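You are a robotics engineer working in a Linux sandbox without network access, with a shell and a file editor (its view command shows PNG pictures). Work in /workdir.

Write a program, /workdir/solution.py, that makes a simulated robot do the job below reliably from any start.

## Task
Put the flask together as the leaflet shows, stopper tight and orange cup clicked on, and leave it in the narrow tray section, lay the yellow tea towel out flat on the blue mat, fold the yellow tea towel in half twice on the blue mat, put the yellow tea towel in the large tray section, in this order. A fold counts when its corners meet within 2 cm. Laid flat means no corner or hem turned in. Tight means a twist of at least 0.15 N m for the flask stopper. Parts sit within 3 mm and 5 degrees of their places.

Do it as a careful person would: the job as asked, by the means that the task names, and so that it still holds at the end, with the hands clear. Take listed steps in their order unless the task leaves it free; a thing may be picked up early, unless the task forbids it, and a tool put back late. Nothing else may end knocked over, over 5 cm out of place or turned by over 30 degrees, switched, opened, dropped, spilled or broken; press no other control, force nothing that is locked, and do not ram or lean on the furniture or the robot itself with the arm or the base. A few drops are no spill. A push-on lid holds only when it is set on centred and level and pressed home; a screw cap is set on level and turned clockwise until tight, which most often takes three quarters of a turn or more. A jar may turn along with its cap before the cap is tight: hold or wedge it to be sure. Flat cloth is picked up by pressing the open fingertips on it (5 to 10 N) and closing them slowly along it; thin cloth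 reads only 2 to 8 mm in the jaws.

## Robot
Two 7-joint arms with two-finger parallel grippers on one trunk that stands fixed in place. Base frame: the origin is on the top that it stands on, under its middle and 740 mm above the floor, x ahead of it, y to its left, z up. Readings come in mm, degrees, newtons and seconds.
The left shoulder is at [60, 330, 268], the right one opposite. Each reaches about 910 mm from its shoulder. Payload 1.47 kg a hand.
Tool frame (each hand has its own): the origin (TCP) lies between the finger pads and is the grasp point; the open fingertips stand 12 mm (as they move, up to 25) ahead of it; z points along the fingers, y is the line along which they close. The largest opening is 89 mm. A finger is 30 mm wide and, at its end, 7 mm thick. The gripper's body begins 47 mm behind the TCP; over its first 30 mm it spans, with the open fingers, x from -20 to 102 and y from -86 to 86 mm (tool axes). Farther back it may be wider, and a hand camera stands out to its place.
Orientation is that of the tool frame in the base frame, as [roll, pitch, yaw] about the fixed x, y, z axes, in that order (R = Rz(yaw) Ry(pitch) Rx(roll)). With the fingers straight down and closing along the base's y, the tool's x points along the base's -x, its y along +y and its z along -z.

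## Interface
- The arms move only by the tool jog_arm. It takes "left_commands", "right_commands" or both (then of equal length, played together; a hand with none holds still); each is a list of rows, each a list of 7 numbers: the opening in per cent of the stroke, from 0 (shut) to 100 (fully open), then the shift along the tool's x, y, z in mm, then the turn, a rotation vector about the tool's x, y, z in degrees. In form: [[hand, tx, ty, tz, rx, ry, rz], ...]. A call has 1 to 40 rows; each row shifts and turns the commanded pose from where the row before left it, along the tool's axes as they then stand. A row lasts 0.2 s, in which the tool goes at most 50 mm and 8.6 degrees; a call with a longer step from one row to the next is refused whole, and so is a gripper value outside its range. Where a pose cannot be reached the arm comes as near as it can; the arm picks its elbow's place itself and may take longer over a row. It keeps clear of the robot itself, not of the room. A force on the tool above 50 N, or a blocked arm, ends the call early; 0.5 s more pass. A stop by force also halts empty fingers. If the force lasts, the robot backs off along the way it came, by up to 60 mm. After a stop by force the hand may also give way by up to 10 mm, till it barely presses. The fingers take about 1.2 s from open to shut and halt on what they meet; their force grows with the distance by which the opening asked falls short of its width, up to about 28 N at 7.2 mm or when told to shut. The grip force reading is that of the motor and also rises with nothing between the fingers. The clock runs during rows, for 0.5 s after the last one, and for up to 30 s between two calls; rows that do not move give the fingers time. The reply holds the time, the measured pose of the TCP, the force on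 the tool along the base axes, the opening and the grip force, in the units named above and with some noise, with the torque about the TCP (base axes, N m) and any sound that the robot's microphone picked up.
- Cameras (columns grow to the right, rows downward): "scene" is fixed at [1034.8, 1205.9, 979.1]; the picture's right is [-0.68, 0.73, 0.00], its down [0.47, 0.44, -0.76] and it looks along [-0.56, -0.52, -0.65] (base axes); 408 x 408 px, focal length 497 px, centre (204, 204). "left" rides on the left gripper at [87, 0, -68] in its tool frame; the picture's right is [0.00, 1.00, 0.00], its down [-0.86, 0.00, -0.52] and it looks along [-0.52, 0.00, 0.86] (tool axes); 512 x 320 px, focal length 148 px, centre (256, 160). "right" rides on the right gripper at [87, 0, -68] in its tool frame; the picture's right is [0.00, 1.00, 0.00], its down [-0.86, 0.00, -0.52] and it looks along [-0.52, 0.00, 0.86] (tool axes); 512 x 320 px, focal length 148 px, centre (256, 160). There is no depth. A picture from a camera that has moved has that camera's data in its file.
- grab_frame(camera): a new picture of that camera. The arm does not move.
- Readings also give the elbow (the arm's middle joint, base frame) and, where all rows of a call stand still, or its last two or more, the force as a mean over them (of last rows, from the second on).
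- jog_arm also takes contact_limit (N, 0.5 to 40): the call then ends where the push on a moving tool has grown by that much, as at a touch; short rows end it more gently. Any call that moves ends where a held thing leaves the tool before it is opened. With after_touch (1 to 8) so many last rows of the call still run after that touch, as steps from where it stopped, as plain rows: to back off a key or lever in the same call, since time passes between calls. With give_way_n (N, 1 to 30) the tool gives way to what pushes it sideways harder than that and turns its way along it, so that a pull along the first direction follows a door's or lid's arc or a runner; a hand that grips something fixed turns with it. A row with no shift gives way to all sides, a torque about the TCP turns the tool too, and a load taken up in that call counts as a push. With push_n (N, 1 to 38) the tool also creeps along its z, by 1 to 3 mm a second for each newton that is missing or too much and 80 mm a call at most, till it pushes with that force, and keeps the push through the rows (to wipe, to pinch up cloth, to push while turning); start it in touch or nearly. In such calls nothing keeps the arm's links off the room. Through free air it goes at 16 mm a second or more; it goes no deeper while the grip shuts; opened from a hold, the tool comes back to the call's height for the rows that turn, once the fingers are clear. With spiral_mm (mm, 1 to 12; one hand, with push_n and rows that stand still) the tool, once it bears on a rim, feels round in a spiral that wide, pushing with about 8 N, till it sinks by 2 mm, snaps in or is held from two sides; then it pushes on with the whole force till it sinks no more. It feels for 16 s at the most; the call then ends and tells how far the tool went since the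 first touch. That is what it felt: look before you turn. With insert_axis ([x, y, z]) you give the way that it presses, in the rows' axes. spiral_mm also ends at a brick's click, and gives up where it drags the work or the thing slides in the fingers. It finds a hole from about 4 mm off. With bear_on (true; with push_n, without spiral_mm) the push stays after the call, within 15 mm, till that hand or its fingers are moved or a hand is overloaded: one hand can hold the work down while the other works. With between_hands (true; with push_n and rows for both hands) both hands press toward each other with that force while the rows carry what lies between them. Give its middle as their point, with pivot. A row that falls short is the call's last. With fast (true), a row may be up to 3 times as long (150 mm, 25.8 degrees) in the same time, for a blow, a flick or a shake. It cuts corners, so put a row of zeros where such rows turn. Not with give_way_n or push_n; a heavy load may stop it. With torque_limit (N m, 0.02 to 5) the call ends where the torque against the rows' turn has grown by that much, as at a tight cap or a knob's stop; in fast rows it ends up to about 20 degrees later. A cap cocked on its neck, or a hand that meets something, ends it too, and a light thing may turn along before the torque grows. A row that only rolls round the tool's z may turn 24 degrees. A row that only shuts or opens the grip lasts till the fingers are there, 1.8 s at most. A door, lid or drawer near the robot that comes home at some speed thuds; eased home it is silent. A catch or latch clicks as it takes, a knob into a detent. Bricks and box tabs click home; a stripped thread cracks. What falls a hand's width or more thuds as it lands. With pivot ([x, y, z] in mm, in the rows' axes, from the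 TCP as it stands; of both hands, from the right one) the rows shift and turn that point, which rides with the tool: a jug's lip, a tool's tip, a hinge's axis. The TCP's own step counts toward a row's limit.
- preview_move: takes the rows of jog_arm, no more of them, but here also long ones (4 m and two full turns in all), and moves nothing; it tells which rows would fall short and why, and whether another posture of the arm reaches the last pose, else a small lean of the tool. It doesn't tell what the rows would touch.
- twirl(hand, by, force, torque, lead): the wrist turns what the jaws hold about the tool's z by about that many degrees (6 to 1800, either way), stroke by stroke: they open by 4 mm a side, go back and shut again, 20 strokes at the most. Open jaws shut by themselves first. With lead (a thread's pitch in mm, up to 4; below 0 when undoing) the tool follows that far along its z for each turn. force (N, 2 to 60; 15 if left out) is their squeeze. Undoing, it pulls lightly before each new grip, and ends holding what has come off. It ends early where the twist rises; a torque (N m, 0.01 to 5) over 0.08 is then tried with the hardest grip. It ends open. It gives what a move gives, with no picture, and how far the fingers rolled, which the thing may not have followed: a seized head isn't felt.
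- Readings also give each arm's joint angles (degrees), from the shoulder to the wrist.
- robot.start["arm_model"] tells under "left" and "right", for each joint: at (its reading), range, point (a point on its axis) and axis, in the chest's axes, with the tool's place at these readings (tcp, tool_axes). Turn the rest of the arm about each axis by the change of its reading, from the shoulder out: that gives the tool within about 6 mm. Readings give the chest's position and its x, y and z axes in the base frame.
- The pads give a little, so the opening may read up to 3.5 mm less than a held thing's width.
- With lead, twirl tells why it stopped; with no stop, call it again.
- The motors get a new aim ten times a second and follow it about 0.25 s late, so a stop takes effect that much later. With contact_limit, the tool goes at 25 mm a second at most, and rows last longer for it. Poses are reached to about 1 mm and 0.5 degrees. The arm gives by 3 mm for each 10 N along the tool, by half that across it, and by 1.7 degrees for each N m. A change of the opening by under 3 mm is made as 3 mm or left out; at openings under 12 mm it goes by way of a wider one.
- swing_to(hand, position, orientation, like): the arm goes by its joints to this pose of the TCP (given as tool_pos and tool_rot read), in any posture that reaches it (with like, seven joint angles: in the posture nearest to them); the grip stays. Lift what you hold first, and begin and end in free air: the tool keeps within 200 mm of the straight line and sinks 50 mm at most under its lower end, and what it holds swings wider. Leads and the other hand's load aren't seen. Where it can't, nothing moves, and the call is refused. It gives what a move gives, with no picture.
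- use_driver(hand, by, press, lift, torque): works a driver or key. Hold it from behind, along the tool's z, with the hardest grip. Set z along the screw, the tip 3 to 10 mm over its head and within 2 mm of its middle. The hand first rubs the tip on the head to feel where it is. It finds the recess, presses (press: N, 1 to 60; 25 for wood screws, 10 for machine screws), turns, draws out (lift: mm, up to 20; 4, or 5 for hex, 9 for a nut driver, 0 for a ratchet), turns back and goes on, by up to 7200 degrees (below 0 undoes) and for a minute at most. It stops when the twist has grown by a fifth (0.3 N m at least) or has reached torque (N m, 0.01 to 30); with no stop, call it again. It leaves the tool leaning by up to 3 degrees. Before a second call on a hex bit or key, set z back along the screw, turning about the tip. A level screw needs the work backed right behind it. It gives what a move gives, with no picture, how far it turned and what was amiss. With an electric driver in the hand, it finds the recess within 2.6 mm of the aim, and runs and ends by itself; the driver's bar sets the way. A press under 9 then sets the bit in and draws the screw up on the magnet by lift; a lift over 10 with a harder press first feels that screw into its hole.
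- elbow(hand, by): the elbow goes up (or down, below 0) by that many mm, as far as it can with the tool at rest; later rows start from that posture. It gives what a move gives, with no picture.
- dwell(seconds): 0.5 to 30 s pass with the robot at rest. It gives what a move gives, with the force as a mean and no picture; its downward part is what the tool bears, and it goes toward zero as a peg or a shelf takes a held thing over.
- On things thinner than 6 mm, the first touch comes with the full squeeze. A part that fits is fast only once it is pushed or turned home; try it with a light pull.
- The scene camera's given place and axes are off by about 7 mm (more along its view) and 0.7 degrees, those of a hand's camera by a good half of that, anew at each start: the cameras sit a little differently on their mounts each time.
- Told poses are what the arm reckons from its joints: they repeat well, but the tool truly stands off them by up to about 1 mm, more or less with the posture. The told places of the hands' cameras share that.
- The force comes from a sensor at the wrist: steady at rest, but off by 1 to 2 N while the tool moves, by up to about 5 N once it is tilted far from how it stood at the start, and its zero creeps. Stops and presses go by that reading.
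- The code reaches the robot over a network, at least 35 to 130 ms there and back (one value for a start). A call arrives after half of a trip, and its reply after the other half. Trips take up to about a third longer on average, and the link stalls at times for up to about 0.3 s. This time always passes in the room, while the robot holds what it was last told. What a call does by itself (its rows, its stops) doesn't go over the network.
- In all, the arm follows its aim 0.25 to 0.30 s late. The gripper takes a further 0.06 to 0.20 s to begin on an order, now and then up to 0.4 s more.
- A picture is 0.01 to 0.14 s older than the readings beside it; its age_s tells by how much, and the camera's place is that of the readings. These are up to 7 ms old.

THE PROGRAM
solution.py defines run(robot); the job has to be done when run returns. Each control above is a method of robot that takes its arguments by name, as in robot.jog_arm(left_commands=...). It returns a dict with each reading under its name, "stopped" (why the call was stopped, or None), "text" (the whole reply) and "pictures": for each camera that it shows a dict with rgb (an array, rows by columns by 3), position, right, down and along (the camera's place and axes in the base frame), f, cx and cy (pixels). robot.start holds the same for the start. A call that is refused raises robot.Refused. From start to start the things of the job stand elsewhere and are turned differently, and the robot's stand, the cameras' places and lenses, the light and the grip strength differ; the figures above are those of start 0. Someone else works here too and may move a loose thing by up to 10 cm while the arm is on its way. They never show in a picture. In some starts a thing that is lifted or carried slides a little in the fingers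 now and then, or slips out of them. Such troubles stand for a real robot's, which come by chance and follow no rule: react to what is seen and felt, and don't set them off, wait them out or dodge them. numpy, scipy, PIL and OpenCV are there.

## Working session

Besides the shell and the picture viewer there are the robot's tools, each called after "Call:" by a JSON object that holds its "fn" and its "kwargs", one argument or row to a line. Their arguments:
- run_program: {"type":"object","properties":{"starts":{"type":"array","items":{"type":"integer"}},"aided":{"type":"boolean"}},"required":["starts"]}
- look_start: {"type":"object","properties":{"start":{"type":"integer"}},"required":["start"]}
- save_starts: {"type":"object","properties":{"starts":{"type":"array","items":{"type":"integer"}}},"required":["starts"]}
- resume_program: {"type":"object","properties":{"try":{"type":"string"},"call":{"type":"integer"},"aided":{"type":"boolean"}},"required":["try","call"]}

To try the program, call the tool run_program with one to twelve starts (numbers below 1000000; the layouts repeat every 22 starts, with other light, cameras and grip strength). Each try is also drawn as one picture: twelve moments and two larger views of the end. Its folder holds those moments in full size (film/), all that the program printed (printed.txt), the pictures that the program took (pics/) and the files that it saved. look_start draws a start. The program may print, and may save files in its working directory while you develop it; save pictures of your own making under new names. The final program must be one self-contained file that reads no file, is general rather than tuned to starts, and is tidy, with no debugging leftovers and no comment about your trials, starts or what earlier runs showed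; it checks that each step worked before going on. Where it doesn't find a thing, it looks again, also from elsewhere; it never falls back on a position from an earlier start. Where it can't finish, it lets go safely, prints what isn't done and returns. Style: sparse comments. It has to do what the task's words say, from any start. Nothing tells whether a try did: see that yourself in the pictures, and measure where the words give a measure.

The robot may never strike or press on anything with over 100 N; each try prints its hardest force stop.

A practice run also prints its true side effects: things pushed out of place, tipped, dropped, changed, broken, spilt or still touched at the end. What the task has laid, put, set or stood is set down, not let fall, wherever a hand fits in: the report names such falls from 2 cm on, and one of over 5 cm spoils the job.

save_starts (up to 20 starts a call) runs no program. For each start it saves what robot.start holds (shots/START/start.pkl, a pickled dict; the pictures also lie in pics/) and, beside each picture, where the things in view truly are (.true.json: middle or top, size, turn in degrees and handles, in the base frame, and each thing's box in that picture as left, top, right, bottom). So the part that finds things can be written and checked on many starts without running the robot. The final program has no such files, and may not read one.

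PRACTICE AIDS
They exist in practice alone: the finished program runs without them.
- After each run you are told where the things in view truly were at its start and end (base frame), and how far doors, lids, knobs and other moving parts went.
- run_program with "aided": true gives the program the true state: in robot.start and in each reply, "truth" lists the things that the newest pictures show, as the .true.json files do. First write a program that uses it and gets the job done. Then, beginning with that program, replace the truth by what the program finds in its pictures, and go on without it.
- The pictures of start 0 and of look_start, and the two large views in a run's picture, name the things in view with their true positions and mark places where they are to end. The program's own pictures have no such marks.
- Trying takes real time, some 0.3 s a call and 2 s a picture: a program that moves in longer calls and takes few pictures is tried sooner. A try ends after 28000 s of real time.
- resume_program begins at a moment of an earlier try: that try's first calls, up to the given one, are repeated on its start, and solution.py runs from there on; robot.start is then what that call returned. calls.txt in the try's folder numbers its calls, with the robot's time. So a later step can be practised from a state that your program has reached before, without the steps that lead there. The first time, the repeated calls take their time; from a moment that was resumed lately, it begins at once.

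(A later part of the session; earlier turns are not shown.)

```bash
cd /workdir && cat src/d_things.py src/e_cloth.py src/f_bench.py
```

```text
# ---------------------------------------------------------------- flask parts and tray

class Part(NamedTuple):
    """An upright round part, in mm."""
    name: str
    tinted: Callable
    width: float
    height: float
    rims: tuple         # radii of the circles that its top shows
    depth: float        # how far down the fingertips take it
    set_on: float       # its top above the flask's foot when it is let go
    home: float         # its top above the flask's foot when it is in place


def is_grey(warm, red):
    return (np.abs(warm) < 0.35) & (np.abs(red) < 0.2)


def is_green(warm, red):
    return (red < -0.2) & (warm > red)


def is_orange(warm, red):
    return (red > 0.15) & (red > 0.45 * warm)


BODY = Part('flask body', is_green, 58, 136, (12.5, 15.5), 56, 136, 136)
STRAINER = Part('strainer', is_grey, 22, 42, (9.0, 11.3), 18, 156, 146)
STOPPER = Part('stopper', is_grey, 39, 31, (18.5,), 22, 156, 149)
WHITE_CUP = Part('white cup', is_grey, 47, 40, (22.0,), 26, 157, 157)
ORANGE_CUP = Part('orange cup', is_orange, 58, 52, (27.5,), 32, 169, 164)
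FLASK = ORANGE_CUP._replace(name='flask', height=164, depth=56)
PARTS = BODY, ORANGE_CUP, WHITE_CUP, STOPPER, STRAINER


def roundness(view, grid, z, radius, width):
    """How well the edges seen at height z run along a circle about each cell (-1 to 1), and where it is seen."""
    colours, seen = view.sample(grid.points(z))
    logs = cv2.GaussianBlur(np.log(colours), (0, 0), 0.7 * width / grid.cell)
    dx, dy = np.gradient(logs, grid.cell, axis=(0, 1))
    weight = seen / ((dx * dx + dy * dy).sum(2) + (0.06 / width) ** 2)
    steps = np.arange(-int((radius + 3 * width) / grid.cell), int((radius + 3 * width) / grid.cell) + 1) * grid.cell
    x, y = np.meshgrid(steps, steps, indexing='ij')
    ring = np.exp(-0.5 * ((np.hypot(x, y) - radius) / width) ** 2)
    ring /= ring.sum()
    angle = 2 * np.arctan2(y, x)
    score = (cv2.filter2D((dx * dx - dy * dy).sum(2) * weight, -1, ring * np.cos(angle))
             + cv2.filter2D(2 * (dx * dy).sum(2) * weight, -1, ring * np.sin(angle)))
    return score, cv2.filter2D(seen.astype(float), -1, ring)


def peak(grid, score):
    i, j = np.unravel_index(np.argmax(score), score.shape)
    near = score[max(i - 1, 0):i + 2, max(j - 1, 0):j + 2]
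    shift = np.zeros(2)
    if near.shape == (3, 3):
        for axis, (a, b, c) in enumerate((near[:, 1], near[1, :])):
            shift[axis] = 0.5 * (a - c) / min(a - 2 * b + c, -1e-9)
    return grid.place((i, j) + shift), float(score[i, j])


def part_map(views, part, grid):
    rim = np.mean(part.rims)
    scores, seen = zip(*[roundness(view, grid, part.height, rim, 1.6) for view in views])
    score = sum(scores) / np.maximum(sum(seen), 1.5)
    tint = vote(views, part.tinted, 0.3 * part.height if part is BODY else part.height, grid)
    tint = ndimage.uniform_filter(tint, int(1.3 * rim / grid.cell))
    return score * np.clip(tint / 0.5, 0.2, 1)


def find_parts(views, parts, taken=()):
    """Where each part most likely stands; `taken` lists (place, radius) where none can be."""
    places, taken = {}, list(taken)
    for part in parts:
        score = part_map(views, part, TABLE)
        for xy, radius in taken:
            score[TABLE.within(xy, radius + part.width / 2 - 4)] = 0
        xy, best = peak(TABLE, score)
        log('part', part.name, xy.round(1), round(best, 2))
        if best > 0.3:
            places[part] = xy
            taken.append((xy, part.width / 2))
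    return places


def find_top(view, part, near, z):
    """The middle of a part's top circle close to a guess, or None."""
    grid = Grid(near - 60, near + 60, 0.6)
    score = np.mean([roundness(view, grid, z, rim, 0.8)[0] for rim in part.rims], axis=0)
    xy, best = peak(grid, np.where(grid.within(near, 12), score, 0))
    log('top', part.name, xy.round(1), round(best, 2))
    return xy if best > 0.3 and dist(xy, near) < 11 else None


TRAY_SIZE, TRAY_HEIGHT, TRAY_FLOOR = np.array([345.0, 220.0]), 28, 6
NARROW_AT, DIVIDER_AT, LARGE_AT = -127, -85, 42


def is_brown(warm, red):
    return (warm > 0.2) & (red > 0.1) & (red > 0.42 * warm)


def large_section(tray):
    return Box(tray.world((LARGE_AT, 0)), (248, 208), tray.yaw)


def find_tray(views, earlier=None):
    """The tray, turned so that its first axis runs from the narrow section to the large one."""
    brown = np.minimum(vote(views, is_brown, 0), vote(views, is_brown, TRAY_HEIGHT))
    mask = ndimage.binary_fill_holes(morph(morph(brown > 0.7, cv2.MORPH_OPEN, 1), cv2.MORPH_CLOSE, 6))
    outline = TABLE.outline(morph(mask, cv2.MORPH_OPEN, 25))
    if len(outline) < 300:
        raise Trouble('the tray is not in sight')
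    rough = Box.around(outline)
    tray = Box(rough.centre, TRAY_SIZE, rough.yaw + (0 if rough.size[0] > rough.size[1] else 90))
    if earlier:     # the flask may hide the narrow end
        tray = Box(tray.centre, TRAY_SIZE, earlier.yaw + wrap(tray.yaw - earlier.yaw, 180))
        along = tray.local(outline)[:, 0]
        tray.centre += tray.axes[0] * (along.max() - TRAY_SIZE[0] / 2)
        outline = outline[along > along.max() - 220]

    def misfit(pose):
        return Box(pose[:2], TRAY_SIZE - 3, pose[2]).outside(outline)

    fit = optimize.least_squares(misfit, np.r_[tray.centre, tray.yaw], loss='cauchy')
    log('tray', fit.x.round(1), np.percentile(np.abs(fit.fun), 80).round(1))
    if np.percentile(np.abs(fit.fun), 80) > 9:
        raise Trouble('the tray is partly hidden')
    trays = [Box(fit.x[:2], TRAY_SIZE, fit.x[2] + flip) for flip in (0, 180)]
    return trays[0] if earlier else max(trays, key=lambda tray: divider_contrast(views, tray))


def divider_contrast(views, tray):
    local = Grid((DIVIDER_AT - 20, -80), (DIVIDER_AT + 20, 80), 2.0)
    points = np.dstack([tray.world(local.xy), local.points(TRAY_HEIGHT)[..., 2]])
    spreads = [np.ptp(np.log(colours).mean((1, 2))) for colours, seen in (view.sample(points) for view in views)
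               if seen.all()]
    return float(np.mean(spreads)) if spreads else 0.0


# ---------------------------------------------------------------- the towel in pictures

TOWEL = np.array([292.0, 434.0])
CORNERS = list(product((-1, 1), repeat=2))


def is_cream(warm, red):
    return (warm > 0.1) & (red < 0.42 * warm + 0.03) & (red > -0.05)


def towel_mask(view, mat, z=3):
    colours, seen = view.sample(TABLE.points(z))
    warm, red = chroma(colours)
    seen &= (TABLE.xy[..., 0] < mat.corner((1, 0))[0] + 55) & (TABLE.xy[..., 1] < 925)
    yellow = morph(is_yellow(warm, red) & seen, cv2.MORPH_OPEN, 1)
    pale = is_cream(warm, red) | ((mat.outside(TABLE.xy) < -6) & (warm > -0.07) & (red > -0.13))
    near = morph(yellow, cv2.MORPH_DILATE, 12)
    mask = morph(morph(yellow, cv2.MORPH_CLOSE, 4) | (pale & near & seen), cv2.MORPH_OPEN, 1)
    return largest_patch(mask, yellow)


def largest_patch(mask, weight):
    labels, count = ndimage.label(mask)
    sizes = ndimage.sum(weight, labels, range(1, count + 2))
    return ndimage.binary_fill_holes(labels == 1 + np.argmax(sizes))


class Shape:
    """The towel's silhouette."""

    def __init__(self, grid, mask):
        self.mask, self.cells, self.outline = mask, grid.xy[mask], grid.outline(mask)
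        self.area = len(self.cells) * grid.cell ** 2
        if self.area < 4000:
            raise Trouble('the towel is not in sight')
        self.centre, self.box = self.cells.mean(0), Box.around(self.outline)

    def farthest(self, xy):
        return self.outline[np.argmax(np.linalg.norm(self.outline - xy, axis=1))]

    def extreme(self, toward):
        return self.outline[np.argmax(self.outline @ np.asarray(toward, float))]

    def corner(self, signs):
        """The cloth's corner that belongs to a corner of its box."""
        return self.extreme(np.asarray(signs) @ self.box.axes)


class Heap(Shape):
    """The towel in any state, roughly, from one view."""

    def __init__(self, view, mat, z=3):
        super().__init__(TABLE, towel_mask(view, mat, z))
        self.view, self.z = view, z

    def looks_like(self, size):
        return (np.abs(self.box.size - size - 6).max() < 22 and self.area > 0.93 * size.prod()
                and abs(self.box.yaw) < 10)

    def inward(self, xy, radius=55):
        """The direction from a point of the outline into the cloth."""
        return unit(self.cells[np.linalg.norm(self.cells - xy, axis=1) < radius].mean(0) - xy)

    def corners(self, radius=60, sharpest=0.42):
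        """Points of the outline with little cloth about them."""
        kernel = disc(round(radius / TABLE.cell)).astype(np.float32)
        cover = cv2.filter2D(self.mask.astype(np.float32), -1, kernel / kernel.sum(), borderType=cv2.BORDER_CONSTANT)
        cover = cover[tuple(np.round((self.outline - TABLE.low) / TABLE.cell).astype(int).T)]
        found = []
        for i in np.argsort(cover):
            if cover[i] < sharpest and all(dist(self.outline[i], xy) > 1.5 * radius for xy in found):
                found.append(self.outline[i])
        return found

    def runs_along(self, xy, angle, radius=45):
        """How well the checks on top at a place run along and across a heading, from -1 to 1."""
        grid = Grid(xy - radius, xy + radius, 2.0)
        warm = cv2.GaussianBlur(chroma(self.view.sample(grid.points(self.z))[0])[0], (0, 0), 1)
        dx, dy = np.gradient(warm)
        weight = (dx * dx + dy * dy) * grid.within(xy, radius)
        return float(np.average(np.cos(4 * (np.arctan2(dy, dx) - np.radians(angle))), weights=weight + 1e-12))


class Sheet(Shape):
    """The flat or folded towel, to the millimetre, each part from the view most nearly above it."""

    def __init__(self, views, rough, z):
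        grid = Grid(rough.centre - rough.size / 2 - 45, rough.centre + rough.size / 2 + 45, 1.0)
        colours, seen = zip(*[view.sample(grid.points(z)) for view in views])
        away = [np.linalg.norm(grid.xy - view.told_origin[:2], axis=-1) + 1e3 * ~s for view, s in zip(views, seen)]
        lit = [self.bright(c) for c in colours]
        nearest = np.argmin(away, axis=0)
        mask = morph(np.choose(nearest, lit) & (rough.outside(grid.xy) < 12), cv2.MORPH_OPEN, 2)
        super().__init__(grid, largest_patch(mask, mask))
        self.spans = [self.spans_along(axis) for axis in np.argsort(self.box.size)]
        inside = morph(self.mask, cv2.MORPH_ERODE, 6)
        self.flaps = float(np.choose(nearest, [self.slant(c, inside & s) for c, s in zip(colours, seen)]).max())

    @staticmethod
    def bright(colours):
        """Yellow and cream are equally bright in red, and far brighter than the mat or the tray."""
        light, (warm, red) = colours[..., 0], chroma(cv2.blur(colours, (3, 3)))
        nearby = ndimage.maximum_filter(ndimage.uniform_filter(light, 7), 31)
        usual = np.average(light, weights=is_yellow(warm, red) + 1e-9)
        brown = (red > 0.43 * warm) & (warm > 0.15) & (light < 0.97 * usual)
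        return (light > 0.64 * nearby) & (light > 0.5 * usual) & ((warm > 0.1) | (light > 0.85 * nearby)) & ~brown

    def spans_along(self, axis):
        """The least and the greatest extent of the cloth along an axis of its box."""
        along, stations = self.box.local(self.cells).T[[axis, 1 - axis]]
        reach = self.box.size[1 - axis] / 2 - 16
        extents = [np.ptp(along[np.abs(stations - s) < 2]) + 1 for s in np.linspace(-reach, reach, 60)]
        return min(extents), max(extents)

    def slant(self, colours, inside):
        """How strongly edges run askew to the checks, as they do round a flap."""
        gradient = np.stack(np.gradient(cv2.GaussianBlur(np.log(colours), (0, 0), 1.2), axis=(0, 1)), -1)
        gradient = gradient @ self.box.axes.T
        askew = ndimage.gaussian_filter(gradient.prod(-1).sum(-1) * inside, 6)
        return np.abs(askew) / np.average(np.square(gradient).sum((-2, -1)), weights=inside + 1e-9)

    def square_corner(self, signs):
        """Where the two hems that run toward a corner of the box would meet."""
        local = self.box.local(self.outline) * signs
        short = self.box.size / 2 - local
        meet = self.box.size / 2
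        for axis in (0, 1):
            on_hem = (short[:, axis] < 40) & (short[:, 1 - axis] > 45) & (short[:, 1 - axis] < 100)
            if on_hem.any():
                meet[axis] = np.median(local[on_hem, axis])
        return self.box.world(meet * signs)

    def gap(self, signs):
        """How much cloth is missing at a corner."""
        return float((self.square_corner(signs) - self.corner(signs)) @ unit(np.asarray(signs) @ self.box.axes))

    def fits(self, widths, lengths):
        """Whether the cloth keeps within a range of widths and a range of lengths."""
        return all(low <= least and most <= high for (least, most), (low, high) in zip(self.spans, (widths, lengths)))

    def is_flat(self, slack):
        """A turned hem shortens the towel across it, a turned corner along its diagonal."""
        diagonal = min(dist(self.corner((-1, side)), self.corner((1, -side))) for side in (-1, 1))
        return (self.fits(*np.add.outer(TOWEL, (-slack, 16))) and diagonal > np.hypot(*TOWEL) - slack - 3
                and max(self.gap(c) for c in CORNERS) < slack + 3 and self.flaps < 0.8)

    def is_strip(self):
        """Halves that miss each other make the strip wider by half of what they miss."""
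        return self.fits((130, 158), (410, 450)) and max(self.gap((1, side)) for side in (-1, 1)) < 12 and self.flaps < 1.6

    def is_packet(self, corner):
        signs = np.sign(self.box.local(corner))
        return self.fits((130, 158), (202, 229)) and self.gap(signs) < 10 and self.flaps < 0.8


# ---------------------------------------------------------------- the work place

PARK = at((330, -120), 300), down(50)
LEFT_VIEWS = [((330, 600, 260), 90), ((350, 620, 260), 0), ((330, 600, 240), -90), ((345, 380, 360), 0)]
RIGHT_VIEWS = [((350, 130, 240), 90), ((350, 130, 300), 0), ((380, 100, 200), -70)]


class Bench:
    """The arms with their cameras, and where the mat and the tray are."""

    def __init__(self, robot):
        self.arms = Arms(robot)
        self.lens = {LEFT: Lens(), RIGHT: Lens(), "scene": Lens()}
        self.mat = self.tray = None

    def look(self, hand):
        return View(self.arms.picture(hand), self.lens[hand])

    def tour(self, hand, poses, shift=(0, 0, 0)):
        views = []
        for pos, yaw in poses:
            self.arms.rise(hand, 240 if self.arms.pos(hand)[0] > 200 else 330)
            self.arms.swing(hand, np.add(pos, shift), down(yaw))
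            views.append(self.look(hand))
        return views

    def park(self):
        self.arms.rise(RIGHT, 170)
        self.arms.swing(RIGHT, *PARK)

    def survey(self):
        """Look the table over with both hands and true up their cameras; gives the left hand's views."""
        views = self.tour(LEFT, LEFT_VIEWS[:2])
        others = self.tour(RIGHT, RIGHT_VIEWS)
        self.park()
        views += self.tour(LEFT, LEFT_VIEWS[2:])
        close = self.tour(LEFT, [((400, 400, 180), 130)])
        balance(views)
        balance(others)
        for shift in (30, -40, 40), (-30, 40, 80), None:
            try:
                self.mat = calibrate(views + close, rough_mat(views), learn_mat=True)
                self.tray = find_tray(views)
                break
            except Trouble:
                if shift is None:
                    raise
                views = self.tour(LEFT, LEFT_VIEWS, shift)
        calibrate(others, self.mat, learn_mat=False)
        return views

    def check_tray(self):
        """Look whether the tray has been moved; a new place counts once two looks agree on it."""
        places = [self.tray]
        for attempt in range(4):
            try:
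                tray = find_tray(self.tour(LEFT, LEFT_VIEWS[:2], shift=(0, 60 - 30 * attempt, 15 * attempt)), self.tray)
            except Trouble:
                continue
            for place in places:
                if dist(tray.centre, place.centre) < 12 and abs(wrap(tray.yaw - place.yaw)) < 6:
                    self.tray = place
                    return
            places.append(tray)
```

```bash
cd /workdir && cat src/g_flask.py; cat mock.py; cat t_st.py; cat t_st2.py
```

```text
# ---------------------------------------------------------------- the flask

HOLD_HEADING, HOLD_HEIGHT = 100.0, 65.0
WORK_YAW = HOLD_HEADING - 180
CLEAR = 235         # TCP height at which an empty hand passes over the flask


class FlaskWork:
    """The left hand builds the flask on a free spot while the right hand holds its body."""

    def __init__(self, bench, views):
        self.bench, self.arms = bench, bench.arms
        self.places = find_parts(views, PARTS)
        self.loose = list(PARTS)
        self.spot = self.neck = None
        self.foot = 0.0
        self.in_hand = np.zeros(3)
        self.towel = TABLE.xy[towel_mask(views[-1], bench.mat)]

    def free_spot(self):
        things = np.vstack([self.towel[::7], *self.places.values()])
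        low = self.bench.mat.corner((0, -1))[1]

        def room(xy):
            hand = xy - np.outer(np.arange(0, 200, 20), direction(HOLD_HEADING))
            return min(np.linalg.norm(things[:, None] - hand, axis=2).min(), 120) - 0.2 * dist(xy, (435, low + 140))

        return max((np.array([x, y]) for x in (420, 435, 470) for y in np.arange(low + 90, 300, 15)), key=room)

    def inspect(self, part, near, top):
        """Two pictures half a turn apart give a top's middle in line with the tool; None if it is not there."""
        arms, found = self.arms, []
        outward = arms.outward(LEFT, near)
        now = wrap(heading(arms.rot(LEFT)[:, 0]) - arms.outward(LEFT, arms.pos(LEFT)))
        if arms.width(LEFT) < 60:
            arms.set_grip({LEFT: 89})
        for side in (90, -90) if now > 0 else (-90, 90):
            arms.travel(LEFT, at(near, top + 90), down(outward + side), over=CLEAR)
            found.append(find_top(self.bench.look(LEFT), part, near, top))
            if found[-1] is None:
                return None
        tr(part)
        return np.mean(found, axis=0) if dist(*found) < 12 else None

    def locate(self, part):
        for attempt in range(4):
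            if part in self.places:
                xy = self.inspect(part, self.places[part], part.height)
                if xy is not None:
                    self.places[part] = xy
                    return xy
            views = self.bench.tour(LEFT, LEFT_VIEWS, shift=(25 * attempt, -30 * attempt, 0))
            self.places = find_parts(views, self.loose, [] if self.neck is None else [(self.neck, 45)])
            for other in self.loose: tr(other)
        raise Trouble(f'the {part.name} was not found')

    def grasp_yaw(self, part, xy, opening, failed):
        """The turn of the hand that leaves its fingers most room."""
        def room(yaw):
            tips = np.array([xy + direction(yaw + 90) * side * (opening / 2 + out) + direction(yaw) * along
                             for side in (-1, 1) for out in (0, 12) for along in (-15, 0, 15)])
            gaps = [np.linalg.norm(tips - place, axis=1).min() - other.width / 2
                    for other, place in self.places.items() if other is not part]
            shunned = any(abs(yaw - other) < 35 for other in failed)
            return min(14, self.bench.tray.outside(tips).min(), *gaps) - 0.02 * abs(yaw) - 50 * shunned
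        return 0 if part is BODY else max(range(-70, 101, 10), key=room)

    def holds(self, part):
        return abs(self.arms.width(LEFT) - part.width + 1) < 4

    def grasp(self, part, top, yaw, opening):
        arms = self.arms
        arms.swing(LEFT, at(top, top[2] + 40), down(yaw))
        arms.set_grip({LEFT: opening})
        if arms.feel(LEFT, top[2] - part.depth + fingers(part.width), 4):
            arms.shift([LEFT], UP * 3)
        if top[2] - arms.pos(LEFT)[2] + fingers(part.width) > part.depth / 2:
            arms.set_grip({LEFT: 0})
            if self.holds(part):
                self.in_hand = arms.rot(LEFT).T @ (top - arms.pos(LEFT)) * (1, 0, 1)
                return True
            arms.set_grip({LEFT: opening})
        log('grasp failed', part.name)
        arms.rise(LEFT, top[2] + 90)
        return False

    def pick(self, part):
        opening, yaws = min(part.width + 24, 89), []
        for _ in range(5):
            xy = self.locate(part)
            yaws.append(self.grasp_yaw(part, xy, opening, yaws))
            if self.grasp(part, at(xy, part.height), yaws[-1], opening):
                return
        raise Trouble(f'the {part.name} could not be gripped')

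    def carry(self, part, top, yaw):
        """Bring the held part's top to a place, just clear of the other things; tell whether it is still held."""
        arms, rot = self.arms, down(yaw)
        goal = top - rot @ self.in_hand
        low = 66 + part.height + self.in_hand[2]
        turning = goal[:2] + direction(HOLD_HEADING) * (165 if goal[2] > low else 0)
        arms.rise(LEFT, low)
        for pos in at(turning, low), at(turning, goal[2]), goal:
            if self.holds(part):
                arms.go(LEFT, pos, rot, step=28, around=True, hold=1)
                arms.tidy(LEFT)
        if not self.holds(part): log('slipped', part.name, arms.pos(LEFT))
        return self.holds(part)

    def top_held(self):
        return self.arms.pos(LEFT)[2] - self.in_hand[2]

    def let_go(self, part):
        self.arms.set_grip({LEFT: min(part.width + 20, 89)})
        self.arms.shift([LEFT], UP * (45 - self.in_hand[2]), step=25)

    def stand(self, part, xy, floor, yaw):
        """Carry the held part to a place and stand it there."""
        if not self.carry(part, at(xy, floor + part.height + 40), yaw):
            return False
        self.arms.feel(LEFT, floor + part.height + self.in_hand[2] - 6, 4)
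        log('stand', part.name, self.top_held() - part.height - floor)
        held = self.holds(part)
        self.let_go(part)
        return held

    def hold_pose(self, back, z):
        along = at(direction(HOLD_HEADING), 0)
        return at(self.spot, z) - along * back, frame(along, UP)

    def set_up(self):
        """Stand the body on a free spot and take it in the right hand."""
        arms = self.arms
        self.spot = self.free_spot()
        self.foot = 1.0 if self.bench.mat.outside(self.spot) < 25 else 0.0
        for _ in range(4):
            self.pick(BODY)
            if self.stand(BODY, self.spot, self.foot, WORK_YAW):
                self.places[BODY] = self.spot
                if dist(self.locate(BODY), self.spot) < 20:
                    break
        else:
            raise Trouble('the flask body could not be stood on a free spot')
        self.spot = self.places.pop(BODY)
        self.loose.remove(BODY)
        arms.swing(RIGHT, *self.hold_pose(200, 210))
        arms.go(RIGHT, *self.hold_pose(75, HOLD_HEIGHT), step=30)
        arms.go(RIGHT, *self.hold_pose(6, HOLD_HEIGHT), step=5, contact_limit=5)
        arms.set_grip({RIGHT: 0})
        if abs(arms.width(RIGHT) - BODY.width) > 5:
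            raise Trouble('the right hand missed the flask')
        self.neck = self.inspect(BODY, self.spot, self.foot + BODY.height)
        if self.neck is None:
            raise Trouble('the neck of the flask was not found')

    def set_on(self, part, stack):
        """Fetch a part and lower it onto the flask, whose top is at `stack`."""
        arms = self.arms
        for _ in range(4):
            self.pick(part)
            if self.carry(part, at(self.neck, self.foot + stack + part.height + 14), WORK_YAW):
                break
        else:
            raise Trouble(f'the {part.name} keeps slipping away')
        goal = self.foot + part.set_on
        arms.feel(LEFT, goal + self.in_hand[2] - (0 if part is STRAINER else 4), 8, step=3)
        log('set on', part.name, self.top_held() - goal)
        for _ in range(2):
            if self.top_held() > goal + 5:
                arms.push(LEFT, 9, spiral_mm=4)
                log('set on spiral', part.name, self.top_held() - goal)

    def press(self, part, force):
        """Press on the flask's top with the shut fingertips; tell whether the part is home."""
        arms = self.arms
        arms.go(LEFT, at(self.neck, self.foot + part.set_on + 45))
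        arms.set_grip({LEFT: 0})
        arms.feel(LEFT, self.foot + part.home + 18, 2)
        if force:
            arms.push(LEFT, force)
        top = arms.tips(LEFT)[2] - self.foot
        log('press', part.name, top, top - part.home)
        arms.shift([LEFT], UP * 35)
        return abs(top - part.home) < 2.5

    def screw(self):
        """Turn the held stopper until it is tight."""
        arms = self.arms
        arms.push(LEFT, 8)
        for _ in range(3):
            arms.call('twirl', {LEFT: None}, hand=LEFT, by=1000, force=28, torque=0.3, lead=3)
            log('twirl', arms.state['stopped'])
            if 'torque asked for' in arms.state['text']:
                return
        raise Trouble('the stopper does not come tight')

    def fit(self, part, stack):
        self.set_on(part, stack)
        if part is STOPPER:
            self.screw()
        if part is ORANGE_CUP:
            self.arms.push(LEFT, 14)
        self.let_go(part)
        if not self.press(part, 26 if part is ORANGE_CUP else 0):
            raise Trouble(f'the {part.name} does not sit in its place')
        self.loose.remove(part)
        self.places.pop(part, None)

    def free_right_hand(self):
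        self.arms.set_grip({RIGHT: 89})
        self.arms.move({RIGHT: [self.hold_pose(75, HOLD_HEIGHT), self.hold_pose(200, 210)]}, step=30)
        self.arms.swing(RIGHT, *PARK)

    def find_flask(self, *guesses):
        """Find the standing flask at one of some (place, floor), or else anywhere on the table."""
        for xy, floor in guesses:
            self.neck, self.foot = self.inspect(FLASK, xy, floor + FLASK.height), floor
            if self.neck is not None:
                return
        self.loose, self.places = [FLASK], {}
        self.neck, self.foot = self.locate(FLASK), 0.0

    def stow(self):
        arms, bench = self.arms, self.bench
        bench.check_tray()
        for attempt in range(4):
            place = bench.tray.world((NARROW_AT, 45))
            arms.set_grip({LEFT: 82})
            arms.travel(LEFT, at(self.neck, CLEAR + 30), down(WORK_YAW), over=CLEAR + 30)
            held = self.grasp(FLASK, at(self.neck, self.foot + FLASK.height), WORK_YAW, 82)
            if attempt == 0:
                self.free_right_hand()
            stood = held and self.stand(FLASK, place, TRAY_FLOOR, 0)
            self.find_flask(*[(place, TRAY_FLOOR), (self.neck, self.foot)][::1 if stood else -1])
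            if not (stood and self.press(ORANGE_CUP, 0)) and not self.press(ORANGE_CUP, 20):
                raise Trouble('the orange cup has come off its seat')
            for part in PARTS: tr(part)
            if self.foot == TRAY_FLOOR and dist(self.neck, place) < 15:
                return
        raise Trouble('the flask does not stand in the narrow section')

    def run(self):
        self.set_up()
        stack = BODY.height
        for part in STRAINER, STOPPER, WHITE_CUP, ORANGE_CUP:
            self.fit(part, stack)
            stack = part.home
        self.stow()
import pickle, sys, numpy as np, os
import solution as S
from solution import *
S.log = lambda *a: print(*a) if a and str(a[0]).startswith(('STAGE', 'reach', 'note unf')) else None
class Mock:
    class Refused(Exception): pass
    def __init__(self):
        self.start = pickle.load(open('/workdir/shots/1/start.pkl', 'rb'))
        self.s = {k: v for k, v in self.start.items() if k != 'pictures'}
        self.s['stopped'] = None; self.s['text'] = 'torque asked for'
        self.chain = S.load_chains()
        self.p = {h: np.array(self.s[h + '_tool_pos'], float) for h in BOTH}
        self.r = {h: Rotation.from_euler('xyz', self.s[h + '_tool_rot'], degrees=True).as_matrix() for h in BOTH}
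        self.closed = 3; self.t = 0; self.n = 0
    def update(self, h, tag):
        q = self.chain[h].inverse(self.p[h], self.r[h])
        if q is None: self.bad.append((h, self.p[h].round()))
        else: self.s[h + '_joint angles'] = list(q)
        self.s[h + '_tool_pos'] = list(self.p[h]); self.s[h + '_tool_rot'] = list(Rotation.from_matrix(self.r[h]).as_euler('xyz', degrees=True))
    def done(self):
        import traceback
        if self.bad: print('  unreachable', len(self.bad), self.bad[0], self.bad[-1], [f.name for f in traceback.extract_stack()[2:-5]][-3:])
        self.n += 1
        return dict(self.s)
    def jog_arm(self, left_commands=None, right_commands=None, **o):
        self.bad = []
        assert not (left_commands and right_commands) or len(left_commands) == len(right_commands)
        for h, rows in ((LEFT, left_commands), (RIGHT, right_commands)):
            assert rows is None or 0 < len(rows) <= 40
            for row in rows or []:
                assert np.linalg.norm(row[1:4]) <= 50 * (3 if o.get('fast') else 1) and np.linalg.norm(row[4:]) <= 8.6 and 0 <= row[0] <= 100, row
                self.p[h] = self.p[h] + self.r[h] @ row[1:4]; self.r[h] = self.r[h] @ turn(row[4:])
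                self.s[h + '_grip_width'] = max(row[0] * 0.89, self.closed)
                self.update(h, 'jog')
        return self.done()
    def swing_to(self, hand, position, orientation, like):
        self.bad = []
        self.p[hand] = np.array(position); self.r[hand] = Rotation.from_euler('xyz', orientation, degrees=True).as_matrix()
        self.update(hand, 'swing'); return self.done()
    def twirl(self, **k): self.bad = []; return self.done()
    elbow = twirl
POLY = [None]
def fake_mask(view, mat, z=3, grid=TABLE):
    m = np.zeros(TABLE.xy.shape[:2], np.uint8)
    cv2.fillPoly(m, [((np.array(POLY[0]) - TABLE.low) / 2)[:, ::-1].astype(np.int32)], 1)
    return m > 0
S.towel_mask = fake_mask
S.vote = lambda *a: np.zeros(3)
S.Heap.runs_along = lambda *a: 0.2
def fake_sheet(self, views, rough, z):
    Shape.__init__(self, TABLE, fake_mask(None, None)); self.flaps = 0.3; self.spans = [self.spans_along(a) for a in np.argsort(self.box.size)]
S.Sheet.__init__ = fake_sheet
def rect(x0, x1, y0, y1): return [(x0, y0), (x1, y0), (x1, y1), (x0, y1)]
def main():
  for my in (327, 277):
    print('mat', my); d = my - 327
    robot = Mock(); bench = Bench(robot)
    bench.mat = Box((267, my), (405, 515), 0); bench.tray = Box((280, 820 + d), TRAY_SIZE, 2)
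    bench.look = lambda h: None; bench.check_tray = lambda: None
    bench.park()
    if 'f' in sys.argv[1]:
        POLY[0] = rect(200, 330, 270, 540)
        P = dict(zip(PARTS, np.array([(84, 646), (169, 645), (248, 626), (356, 645), (500, 694.)])))
        S.find_parts = lambda *a: dict(P); S.find_top = lambda v, p, near, z: near
        work = FlaskWork(bench, [None])
        grasp = work.grasp
        def g(part, *a): robot.closed = part.width - 1; return grasp(part, *a)
        work.grasp = g
        press = work.press
        def pr(part, f): robot.closed = 0; press(part, f); return True
        work.press = pr
        work.run(); print('calls', robot.n)
    if 't' in sys.argv[1]:
        robot.closed = 3
        work = TowelWork(bench)
        def poly(p): POLY[0] = np.array(p) + (0, d)
        poly([(230, 300), (320, 270), (335, 511), (200, 400)]); shape = work.overview()
        poly([(205, 570), (300, 240), (440, 130), (420, 300)]); print(work.take_diagonal(shape))
        poly([(225, 610), (225, 100), (450, 230), (350, 350), (450, 460)]); print(work.take_long_hem())
        work.lay(1, True)
        for way, p in ((-1, rect(220, 515, 115, 552)), (-1, rect(220, 515, 115, 552)), (-1, rect(220, 515, 115, 552)), (1, rect(155, 452, 115, 552))):
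            poly(p); shape = work.overview()
            work.take_corners(shape, {h: shape.corner((way, side)) for h, side in SIDE.items()}); work.lay(way)
        poly(rect(140, 434, 115, 552)); flat = work.smooth(work.overview().box); print(flat)
        poly(rect(168, 462, 115, 552)); flat = work.smooth(work.overview().box)
        [work.iron(flat.square_corner(c) - 48 * np.array(c), flat.square_corner(c) + 13 * np.array(c), 7.5) for c in CORNERS]
        [work.press_out(flat.square_corner(c), unit(c), (wrap(heading(c), 180) + 90) - 180 * ((wrap(heading(c), 180) + 90) > 90 + work.arms.outward(LEFT, flat.square_corner(c))), 1) for c in CORNERS]
        poly(rect(296, 444, 116, 552)); strip = work.fold_lengthwise(flat)
        poly(rect(296, 444, 335, 552)); packet = work.fold_across(strip); print(packet)
        S.Sheet.is_packet = lambda *a: False
        print(work.stow(packet)); work.settle(np.array([444., 552 + d]), np.array([0, 1.]), np.array([1., 0]), 1); print('calls', robot.n)
        S.Sheet.is_packet = lambda *a: True
        work.unfold(work.overview())
        poly(rect(230, 400, 740, 900)); work.unfold(work.overview())
        work.take({LEFT: (np.array([300., 400]), np.zeros(2), 0)}); work.put_down()
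if __name__ == '__main__': main()
import re,sys,glob,ast,numpy as np
for f in sorted(glob.glob('runs/%s_start*/trace.txt'%sys.argv[1])):
    print(f[5:-10], open(f.replace('trace','printed')).read().strip()[:100]); st=None; out=''; t=0; pic=0
    for l in open(f):
        m=re.match(r'  \[\d+\|([\d.]+)',l)
        if m: t=float(m.group(1))
        if l.startswith('  PIC'): pic=l.split()[1]
        if l.startswith('STAGE'):
            st=l.split()[1]
            if out: print('   ',out)
            out='%s@%d:'%(st,t)
        elif l.startswith(('LAY','FLAT','DONE','VARIANT','note tug','note curl','note unf','note ref')): out+=' '+l.strip().replace('note ','').replace('LAY ','L')[:24]
        elif l.startswith('length'): out+=' s'
        elif l.startswith('pinch') and st in('fold2','stow'): out+=' w'+re.findall(r'\), ([\d.]+)',l)[0]
        elif 'TOWEL' in l and st!='spread':
            c=np.array(ast.literal_eval(re.search(r'\[\[.*?\]\]',l).group())); d=sorted(ast.literal_eval(l[l.index(' d ')+3:]))
            out+=' %s'%(d[1] if st=='fold1' else '%d/%s'%(d[-1],l.split(']] ')[1].split()[1][:-2]))+'(%s)'%pic
    print('   ',out)
import re,sys,glob,ast,numpy as np
for f in sorted(glob.glob('runs/%s_start*/trace.txt'%sys.argv[1])):
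    st=None; pic=0; order=None; rows=[]
    for l in open(f):
        if l.startswith('  PIC'): pic=l.split()[1]
        if l.startswith('tray ') and st is None:
            tr=[float(v) for v in re.findall(r'[-\d.]+(?:e[-+]\d+)?',l)][:3]
        if l.startswith('STAGE'):
            st=l.split()[1]; n=0
        elif l.startswith('pinch') and st=='stow': print('    w',re.findall(r'\), ([\d.]+)',l)[0],end='')
        elif l.startswith('note before'): print(' ->',l.split()[2])
        elif 'TOWEL' in l:
            c=np.array(ast.literal_eval(re.search(r'\[\[.*?\]\]',l).group()),float)
            if st=='spread':
                o=np.argsort(c[:,1]); R=o[:2][np.argsort(c[o[:2],0])]; Lf=o[2:][np.argsort(c[o[2:],0])]
                order=[R[0],R[1],Lf[1],Lf[0]]   # near hem ends up below in fold1?
            if st=='stow':
                c=c[order]
                if n==0: u,v=c[:,1],c[:,0]; print(f[14:16],end='')
                else:
                    a=np.radians(tr[2]); e=np.array([np.cos(a),np.sin(a)]); e*=np.sign(e[0]); u=(c[:,:2]-tr[:2])@e; v=(c[:,:2]-tr[:2])@[e[1],-e[0]]
                if n!=1 and n<6: print('\n' if n else '',end='') if 0 else None; print('      %-5s %3s u %4d |'%(['mat','','open','glide','drag','press'][n],pic,u[3]),' '.join('%4d'%x for x in (u-u[3])[:3]),'| v',' '.join('%4d'%x for x in (v-v[3])[:3]),'| z',' '.join('%2d'%x for x in c[:,2]),'| top',l.split(']] ')[1].split()[1][:-2],end='\n' if n in(0,2) else ' ')
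                n+=1
        elif l.startswith('sheet') and st=='stow' and 3<n<7: print(l[l.index('w '):l.index('diag')].replace('flaps','f'))
```

```bash
cd /workdir && python3 t_st.py 061 | cut -c1-220
```

```text
061_start81 
    spread@369: s s s L1 L-1 tug curl (-1, -1) 0 FLAT
    fold1@680: 1(44) 1(46)
    fold2@725: w8.7 24/34(47) 12/18(48)
    stow@764: 12/18(51) VARIANT stow 30 w13.3 96/69(52) 126/33(53) 132/31(54) 135/35(55) 136/35(58) 138/34(59) 139/34(60)
    spread@889: unfold [367.41417055 786 s s s s s s s s s s s
061_start82 
    spread@372: s s L1 L-1 tug FLAT
    fold1@621: 5(38) 5(40)
    fold2@664: w6.5 8/28(41) 8/28(42)
    stow@702: 8/28(45) VARIANT stow 30 w7.2 54/66(46) 16/34(47) 16/34(48) 15/32(49) 14/31(52)
    spread@784: unfold [351.1737081  798 s L1 L-1 tug FLAT
    fold1@1024: 4(65) 4(67)
    fold2@1068: w3.1 53/39(68) 46/39(69) 23/21(70) 25/19(71)
    spread@1145: unfold [397.04380167 541 s s s s s s L1 L-1 tug curl (1, -1) 0 FLAT
    fold1@1628: 9(93) 9(95)
    fold2@1674: w6.5 12/24(96) 7/18(97)
    stow@1715: 7/18(100) VARIANT stow 30 w7.6 51/64(101) 20/28(102) 18/28(103) 25/30(104) 24/30(107) DONE 24
061_start83 
    spread@399: s L1 L-1 tug FLAT
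    fold1@602: 4(44) 4(46)
    fold2@642: w7.6 34/32(47) 11/15(48)
    stow@682: 11/15(51) VARIANT stow 40 w6.4 59/67(52) 78/44(53) 34/41(54) 29/38(55) 29/37(58) 44/39(59) 50/39(60)
    spread@805: unfold [427.000883 800.9 s L1 L-1 tug FLAT
    fold1@1047: 14(73) 14(75)
    fold2@1091: w9.2 252/35(76) 242/33(77)
    spread@1131: s s L1 L-1 tug curl (1, 1) 0 FLAT
    fold1@1390: 6(94) 6(96)
    fold2@1432: w6.4 13/20(97) 11/19(98)
    stow@1471: 11/19(101) VARIANT stow 40 w7.2 20/67(102) 19/40(103) 22/27(104) 28/27(105) 31/26(108) DONE 31
061_start84 
    spread@379: s L1 L-1 tug FLAT
    fold1@590: 4(43) 4(45)
    fold2@630: w8.4 245/33(46) 244/33(47)
    spread@668: s s s L1 L-1 L1 L-1 tug curl (1, -1) 0 curl (1, 1) 0 curl (-1, 1) 1 curl (1, -1) 1 curl (1, 1) 1 tug L1 L-1 tug curl (1, -1) 0 curl (1, 1) 0 curl (1, -1) 1 curl (1, 1) 1 tug L1 s L1 L-1 tug curl (-1, -1) 
061_start85 
    spread@369: s L1 L-1 tug FLAT
    fold1@566: 5(37) 5(39)
    fold2@607: w5.6 14/29(40) 4/15(41)
    stow@646: 4/15(44) VARIANT stow 30 w7.6 8/56(45) 17/33(46) 12/34(47) 17/32(48) 9/30(51)
    spread@728: unfold [403.1737081 742. unfold [263.06109063 458 refused it found no way 
    spread@848: unfold [339.56556178 426 s s s s s L1 L-1 tug curl (1, 1) 0 FLAT
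    fold1@1286: 7(78) 7(80)
    fold2@1329: w4.0 19/22(81) 17/21(82)
    stow@1368: 17/21(85) VARIANT stow 30 w7.3 24/61(86) 15/29(87) 17/29(88) 15/28(89) 15/29(92) 16/27(93) DONE 16
061_start86 
    spread@380: s s L1 L-1 tug FLAT
    fold1@632: 11(38) 11(40)
    fold2@679: w6.5 10/25(41) 8/25(42)
    stow@718: 8/25(45) VARIANT stow 40 w5.9 8/73(46) 31/40(47) 30/42(48) 33/41(49) 29/43(52) 27/41(53) 16/47(54)
    spread@847: unfold [399.41417055 802 s s L1 L-1 tug curl (1, 1) 0 L1 L-1 tug FLAT
    fold1@1304: 5(81) 5(83)
    fold2@1350: w2.8 244/32(84) 244/31(85)
    spread@1395: s s L1 L-1 tug FLAT
    fold1@1646: 19(97) 19(99)
    fold2@1692: w6.5 9/25(100) 7/23(101)
    stow@1733: 7/23(104) VARIANT stow 40 w6.8 41/64(105) 11/35(106) 11/29(107) 14/30(108) 9/27(111) 8/27(112)
    spread@1847:
061_start87 
    spread@381: s L1 L-1 tug FLAT
    fold1@592: 5(37) 5(39)
    fold2@637: w4.8 9/24(40) 5/22(41)
    stow@678: 5/22(50) VARIANT stow 30 w6.8 9/65(51) 11/41(52) 9/28(53) 14/25(54) 16/25(57) 23/24(58) DONE 23
    spread@804: unfold [397.1737081  798 s L1 L-1 L1 L-1 L1 L-1 tug FLAT
    fold1@1233: 5(75) 5(77)
    fold2@1279: w2.4 36/28(78) 19/31(79)
    stow@1319: 19/31(88) VARIANT stow 30 w8.0 42/65(89) 16/39(90) 33/34(91) 30/36(92) 31/34(95) 31/25(96) 30/24(97)
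    spread@1461: unfold [401.04088846 804 s s
061_start88 
    spread@386: s s s L1 L-1 tug FLAT
    fold1@688: 4(39) 4(41)
    fold2@735: w5.9 8/17(42) 8/16(43)
    stow@775: 8/16(46) VARIANT stow 30 w8.6 13/62(47) 16/32(48) 28/24(49) 28/26(50) 30/25(53)
    spread@862: unfold [353.1737081 790. s s L1 L-1 L1 L-1 tug curl (-1, -1) 0 FLAT
    fold1@1263: 4(74) 4(76)
    fold2@1310: w8.6 255/30(77) 240/27(78)
    spread@1351: s L1 L-1 tug curl (-1, -1) 0 curl (1, 1) 0 curl (-1, -1) 1 L1 L-1 tug FLAT
    fold1@1757: 12(107) 12(109)
    fold2@1803: w10.9 216/38(110) 219/38(111)
    spread@1844:
061_start89 
    spread@370: s s s L1 L-1 tug FLAT
    fold1@682: 10(41) 10(43)
    fold2@725: w5.1 9/22(44) 6/17(45)
    stow@765: 6/17(48) VARIANT stow 40 w7.5 29/64(49) 15/26(50) 15/26(51) 13/29(52) 14/29(55) 13/26(56) DONE 13
    spread@871: unfold [369.04088846 750 s s s s L1 L-1 tug curl (-1, 1) 0 curl (1, -1) 0 curl (1, 1) 0 curl (-1, 1) 1 curl (1, 1) 1 L1 L-1 tug curl (-1, 1) 0 curl (1, -1) 0 curl (-1, 1) 1 curl (1, -1) 1 curl (1, 1) 1 L1
061_start90 
    spread@385: s L1 L-1 tug FLAT
    fold1@593: 3(37) 3(39)
    fold2@635: w6.0 12/23(40) 9/19(41)
    stow@674: 9/19(44) VARIANT stow 30 w7.6 16/62(45) 16/27(46) 5/32(47) 18/24(48) 18/25(51) DONE 18
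    spread@759: unfold [373.04088846 782 s L1 L-1 tug FLAT
    fold1@1018: 3(64) 3(66)
    fold2@1063: w4.0 29/43(67) 23/43(68)
    stow@1107: 23/43(71) VARIANT stow 30 w8.0 41/64(72) 25/41(73) 16/35(74) 16/29(75) 17/29(78) 17/28(79) 17/28(80)
    spread@1236: unfold [373.04380167 786 s s s L1 L-1 tug curl (1, -1) 0 FLAT
    fold1@1606: 6(100) 6(102)
    fold2@1652: w8.8 21/43(103) 11/23(104)
    stow@1692: 11/23(107) VARIANT stow 30 w7.2 47/65(108) 16/43(109) 37/30(110) 36/30(111) 36/29(114) 36/37(115) 35/35(116)
    spread@1820:
061_start91 
    spread@380: s s L1 L-1 tug FLAT
    fold1@644: 4(38) 4(40)
    fold2@690: w6.1 9/24(41) 6/20(42)
    stow@730: 6/20(45) VARIANT stow 30 w7.6 51/68(46) 46/42(47) 10/32(48) 9/26(49) 12/31(52) 9/25(53) DONE 9
    spread@844: unfold [383.1737081 784. s s s L1 L-1 tug FLAT
    fold1@1217: 5(68) 5(70)
    fold2@1263: w2.9 24/41(71) 12/21(72)
    stow@1304: 12/21(75) VARIANT stow 30 w6.1 47/75(76) 26/40(77) 30/37(78) 26/28(79) 25/27(82) DONE 25
061_start92 
    spread@383: s L1 L-1 tug FLAT
    fold1@589: 7(37) 7(39)
    fold2@632: w2.9 28/30(40) 19/31(41) 16/22(42)
    stow@698: 16/22(45) VARIANT stow 40 w9.6 29/63(46) 23/32(47) 21/27(48) 20/26(49) 19/25(52)
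    spread@782: unfold [367.1737081  820 s s s s s s s s s L1 L-1 tug curl (-1, 1) 0 curl (1, 1) 0 curl (-1, 1) 1 curl (1, 1) 1 FLAT
    fold1@1471: 4(84) 4(86)
    fold2@1516: w8.1 13/24(87) 7/19(88)
    stow@1557: 7/19(91) VARIANT stow 40 w6.5 47/65(92) 16/54(93) 40/46(94) 38/39(95) 41/38(98) 41/38(99) 42/39(100)
    spread@1682:
```

```bash
cd /workdir && ls runs/061_start81 runs/062* | head -40; grep -v '^  \[' runs/062*/trace.txt | cut -c1-200; cat runs/061_start81/report* 2>/dev/null | head -50
```

```text
runs/061_start81:
calls.txt
data
film
film.png
pics
printed.txt
solution.py
trace.txt

runs/062_start2:
calls.txt
data
film
film.png
pics
printed.txt
solution.py
trace.txt
VARIANT 0 16:06:29
  PIC 1 left call 2
   TOWEL [[444, 554, 11], [438, 547, 21], [438, 555, 7], [442, 553, 9]] 0.26 23.0 d [9, 6, 8, 2, 7, 4]
box [369. 447.] [158. 226.] 0 0.277
  PIC 2 left call 4
   TOWEL [[444, 554, 11], [438, 547, 21], [438, 555, 7], [442, 553, 9]] 0.26 23.0 d [9, 6, 8, 2, 7, 4]
sheet [371. 446.] w 142 150 l 214 217 flaps 0.85 gaps [2, -1, 1, 0] diag [254, 258]
pinch [('left', array([388., 491.,  24.]), 6.5, 'c1@75')]
  PIC 3 left call 17
note before 5.3 [432.7 785.8  43.1]
   TOWEL [[429, 733, 66], [430, 744, 77], [453, 751, 51], [435, 737, 63]] 0.22 82.0 d [11, 30, 24, 7, 9, 23]
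note   uvz [[175, -71, 66], [176, -60, 77], [198, -52, 51], [181, -67, 63]]
  PIC 4 left call 19
note open 50.0 [455.7 785.1  53.8]
   TOWEL [[466, 731, 2], [470, 735, 8], [447, 737, 1], [466, 733, 1]] 0.24 36.0 d [6, 20, 23, 2, 4, 19]
note   uvz [[212, -71, 2], [216, -67, 8], [193, -66, 1], [212, -69, 1]]
  PIC 5 left call 21
note glide 50.0 [485.6 783.  106.8]
   TOWEL [[466, 731, 2], [470, 735, 8], [447, 737, 1], [466, 733, 1]] 0.24 36.0 d [6, 20, 23, 2, 4, 19]
note   uvz [[212, -71, 2], [216, -67, 8], [193, -66, 1], [212, -69, 1]]
  PIC 6 left call 23
note crease 13.730982787850115
  PIC 7 left call 31
note drag 70.0 [227.8 817.9  95.4]
   TOWEL [[403, 737, 11], [400, 740, 15], [406, 743, 8], [408, 740, 9]] 0.26 24.0 d [4, 7, 7, 6, 8, 4]
note   uvz [[149, -69, 11], [146, -66, 15], [152, -63, 8], [154, -66, 9]]
  PIC 8 left call 34
   TOWEL [[403, 737, 11], [400, 740, 15], [406, 743, 8], [408, 740, 9]] 0.26 24.0 d [4, 7, 7, 6, 8, 4]
sheet [299. 812.] w 146 149 l 215 218 flaps 0.25 gaps [2, 1, 2, 1] diag [258, 257]
note pinned [326.4 756.2   9.3] [-0.9 -0.4  7.7]
  PIC 9 left call 45
   TOWEL [[406, 739, 10], [404, 742, 15], [410, 745, 7], [411, 743, 9]] 0.27 24.0 d [4, 7, 7, 6, 7, 2]
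sheet [302. 813.] w 146 149 l 215 220 flaps 0.22 gaps [3, 3, 2, 1] diag [258, 255]
  PIC 10 left call 46
note press 75.7 [336.3 840.5 153.2]
   TOWEL [[406, 739, 10], [404, 742, 15], [410, 745, 7], [411, 743, 9]] 0.27 24.0 d [4, 7, 7, 6, 7, 2]
note   uvz [[152, -67, 10], [150, -64, 15], [156, -61, 7], [157, -63, 9]]
```

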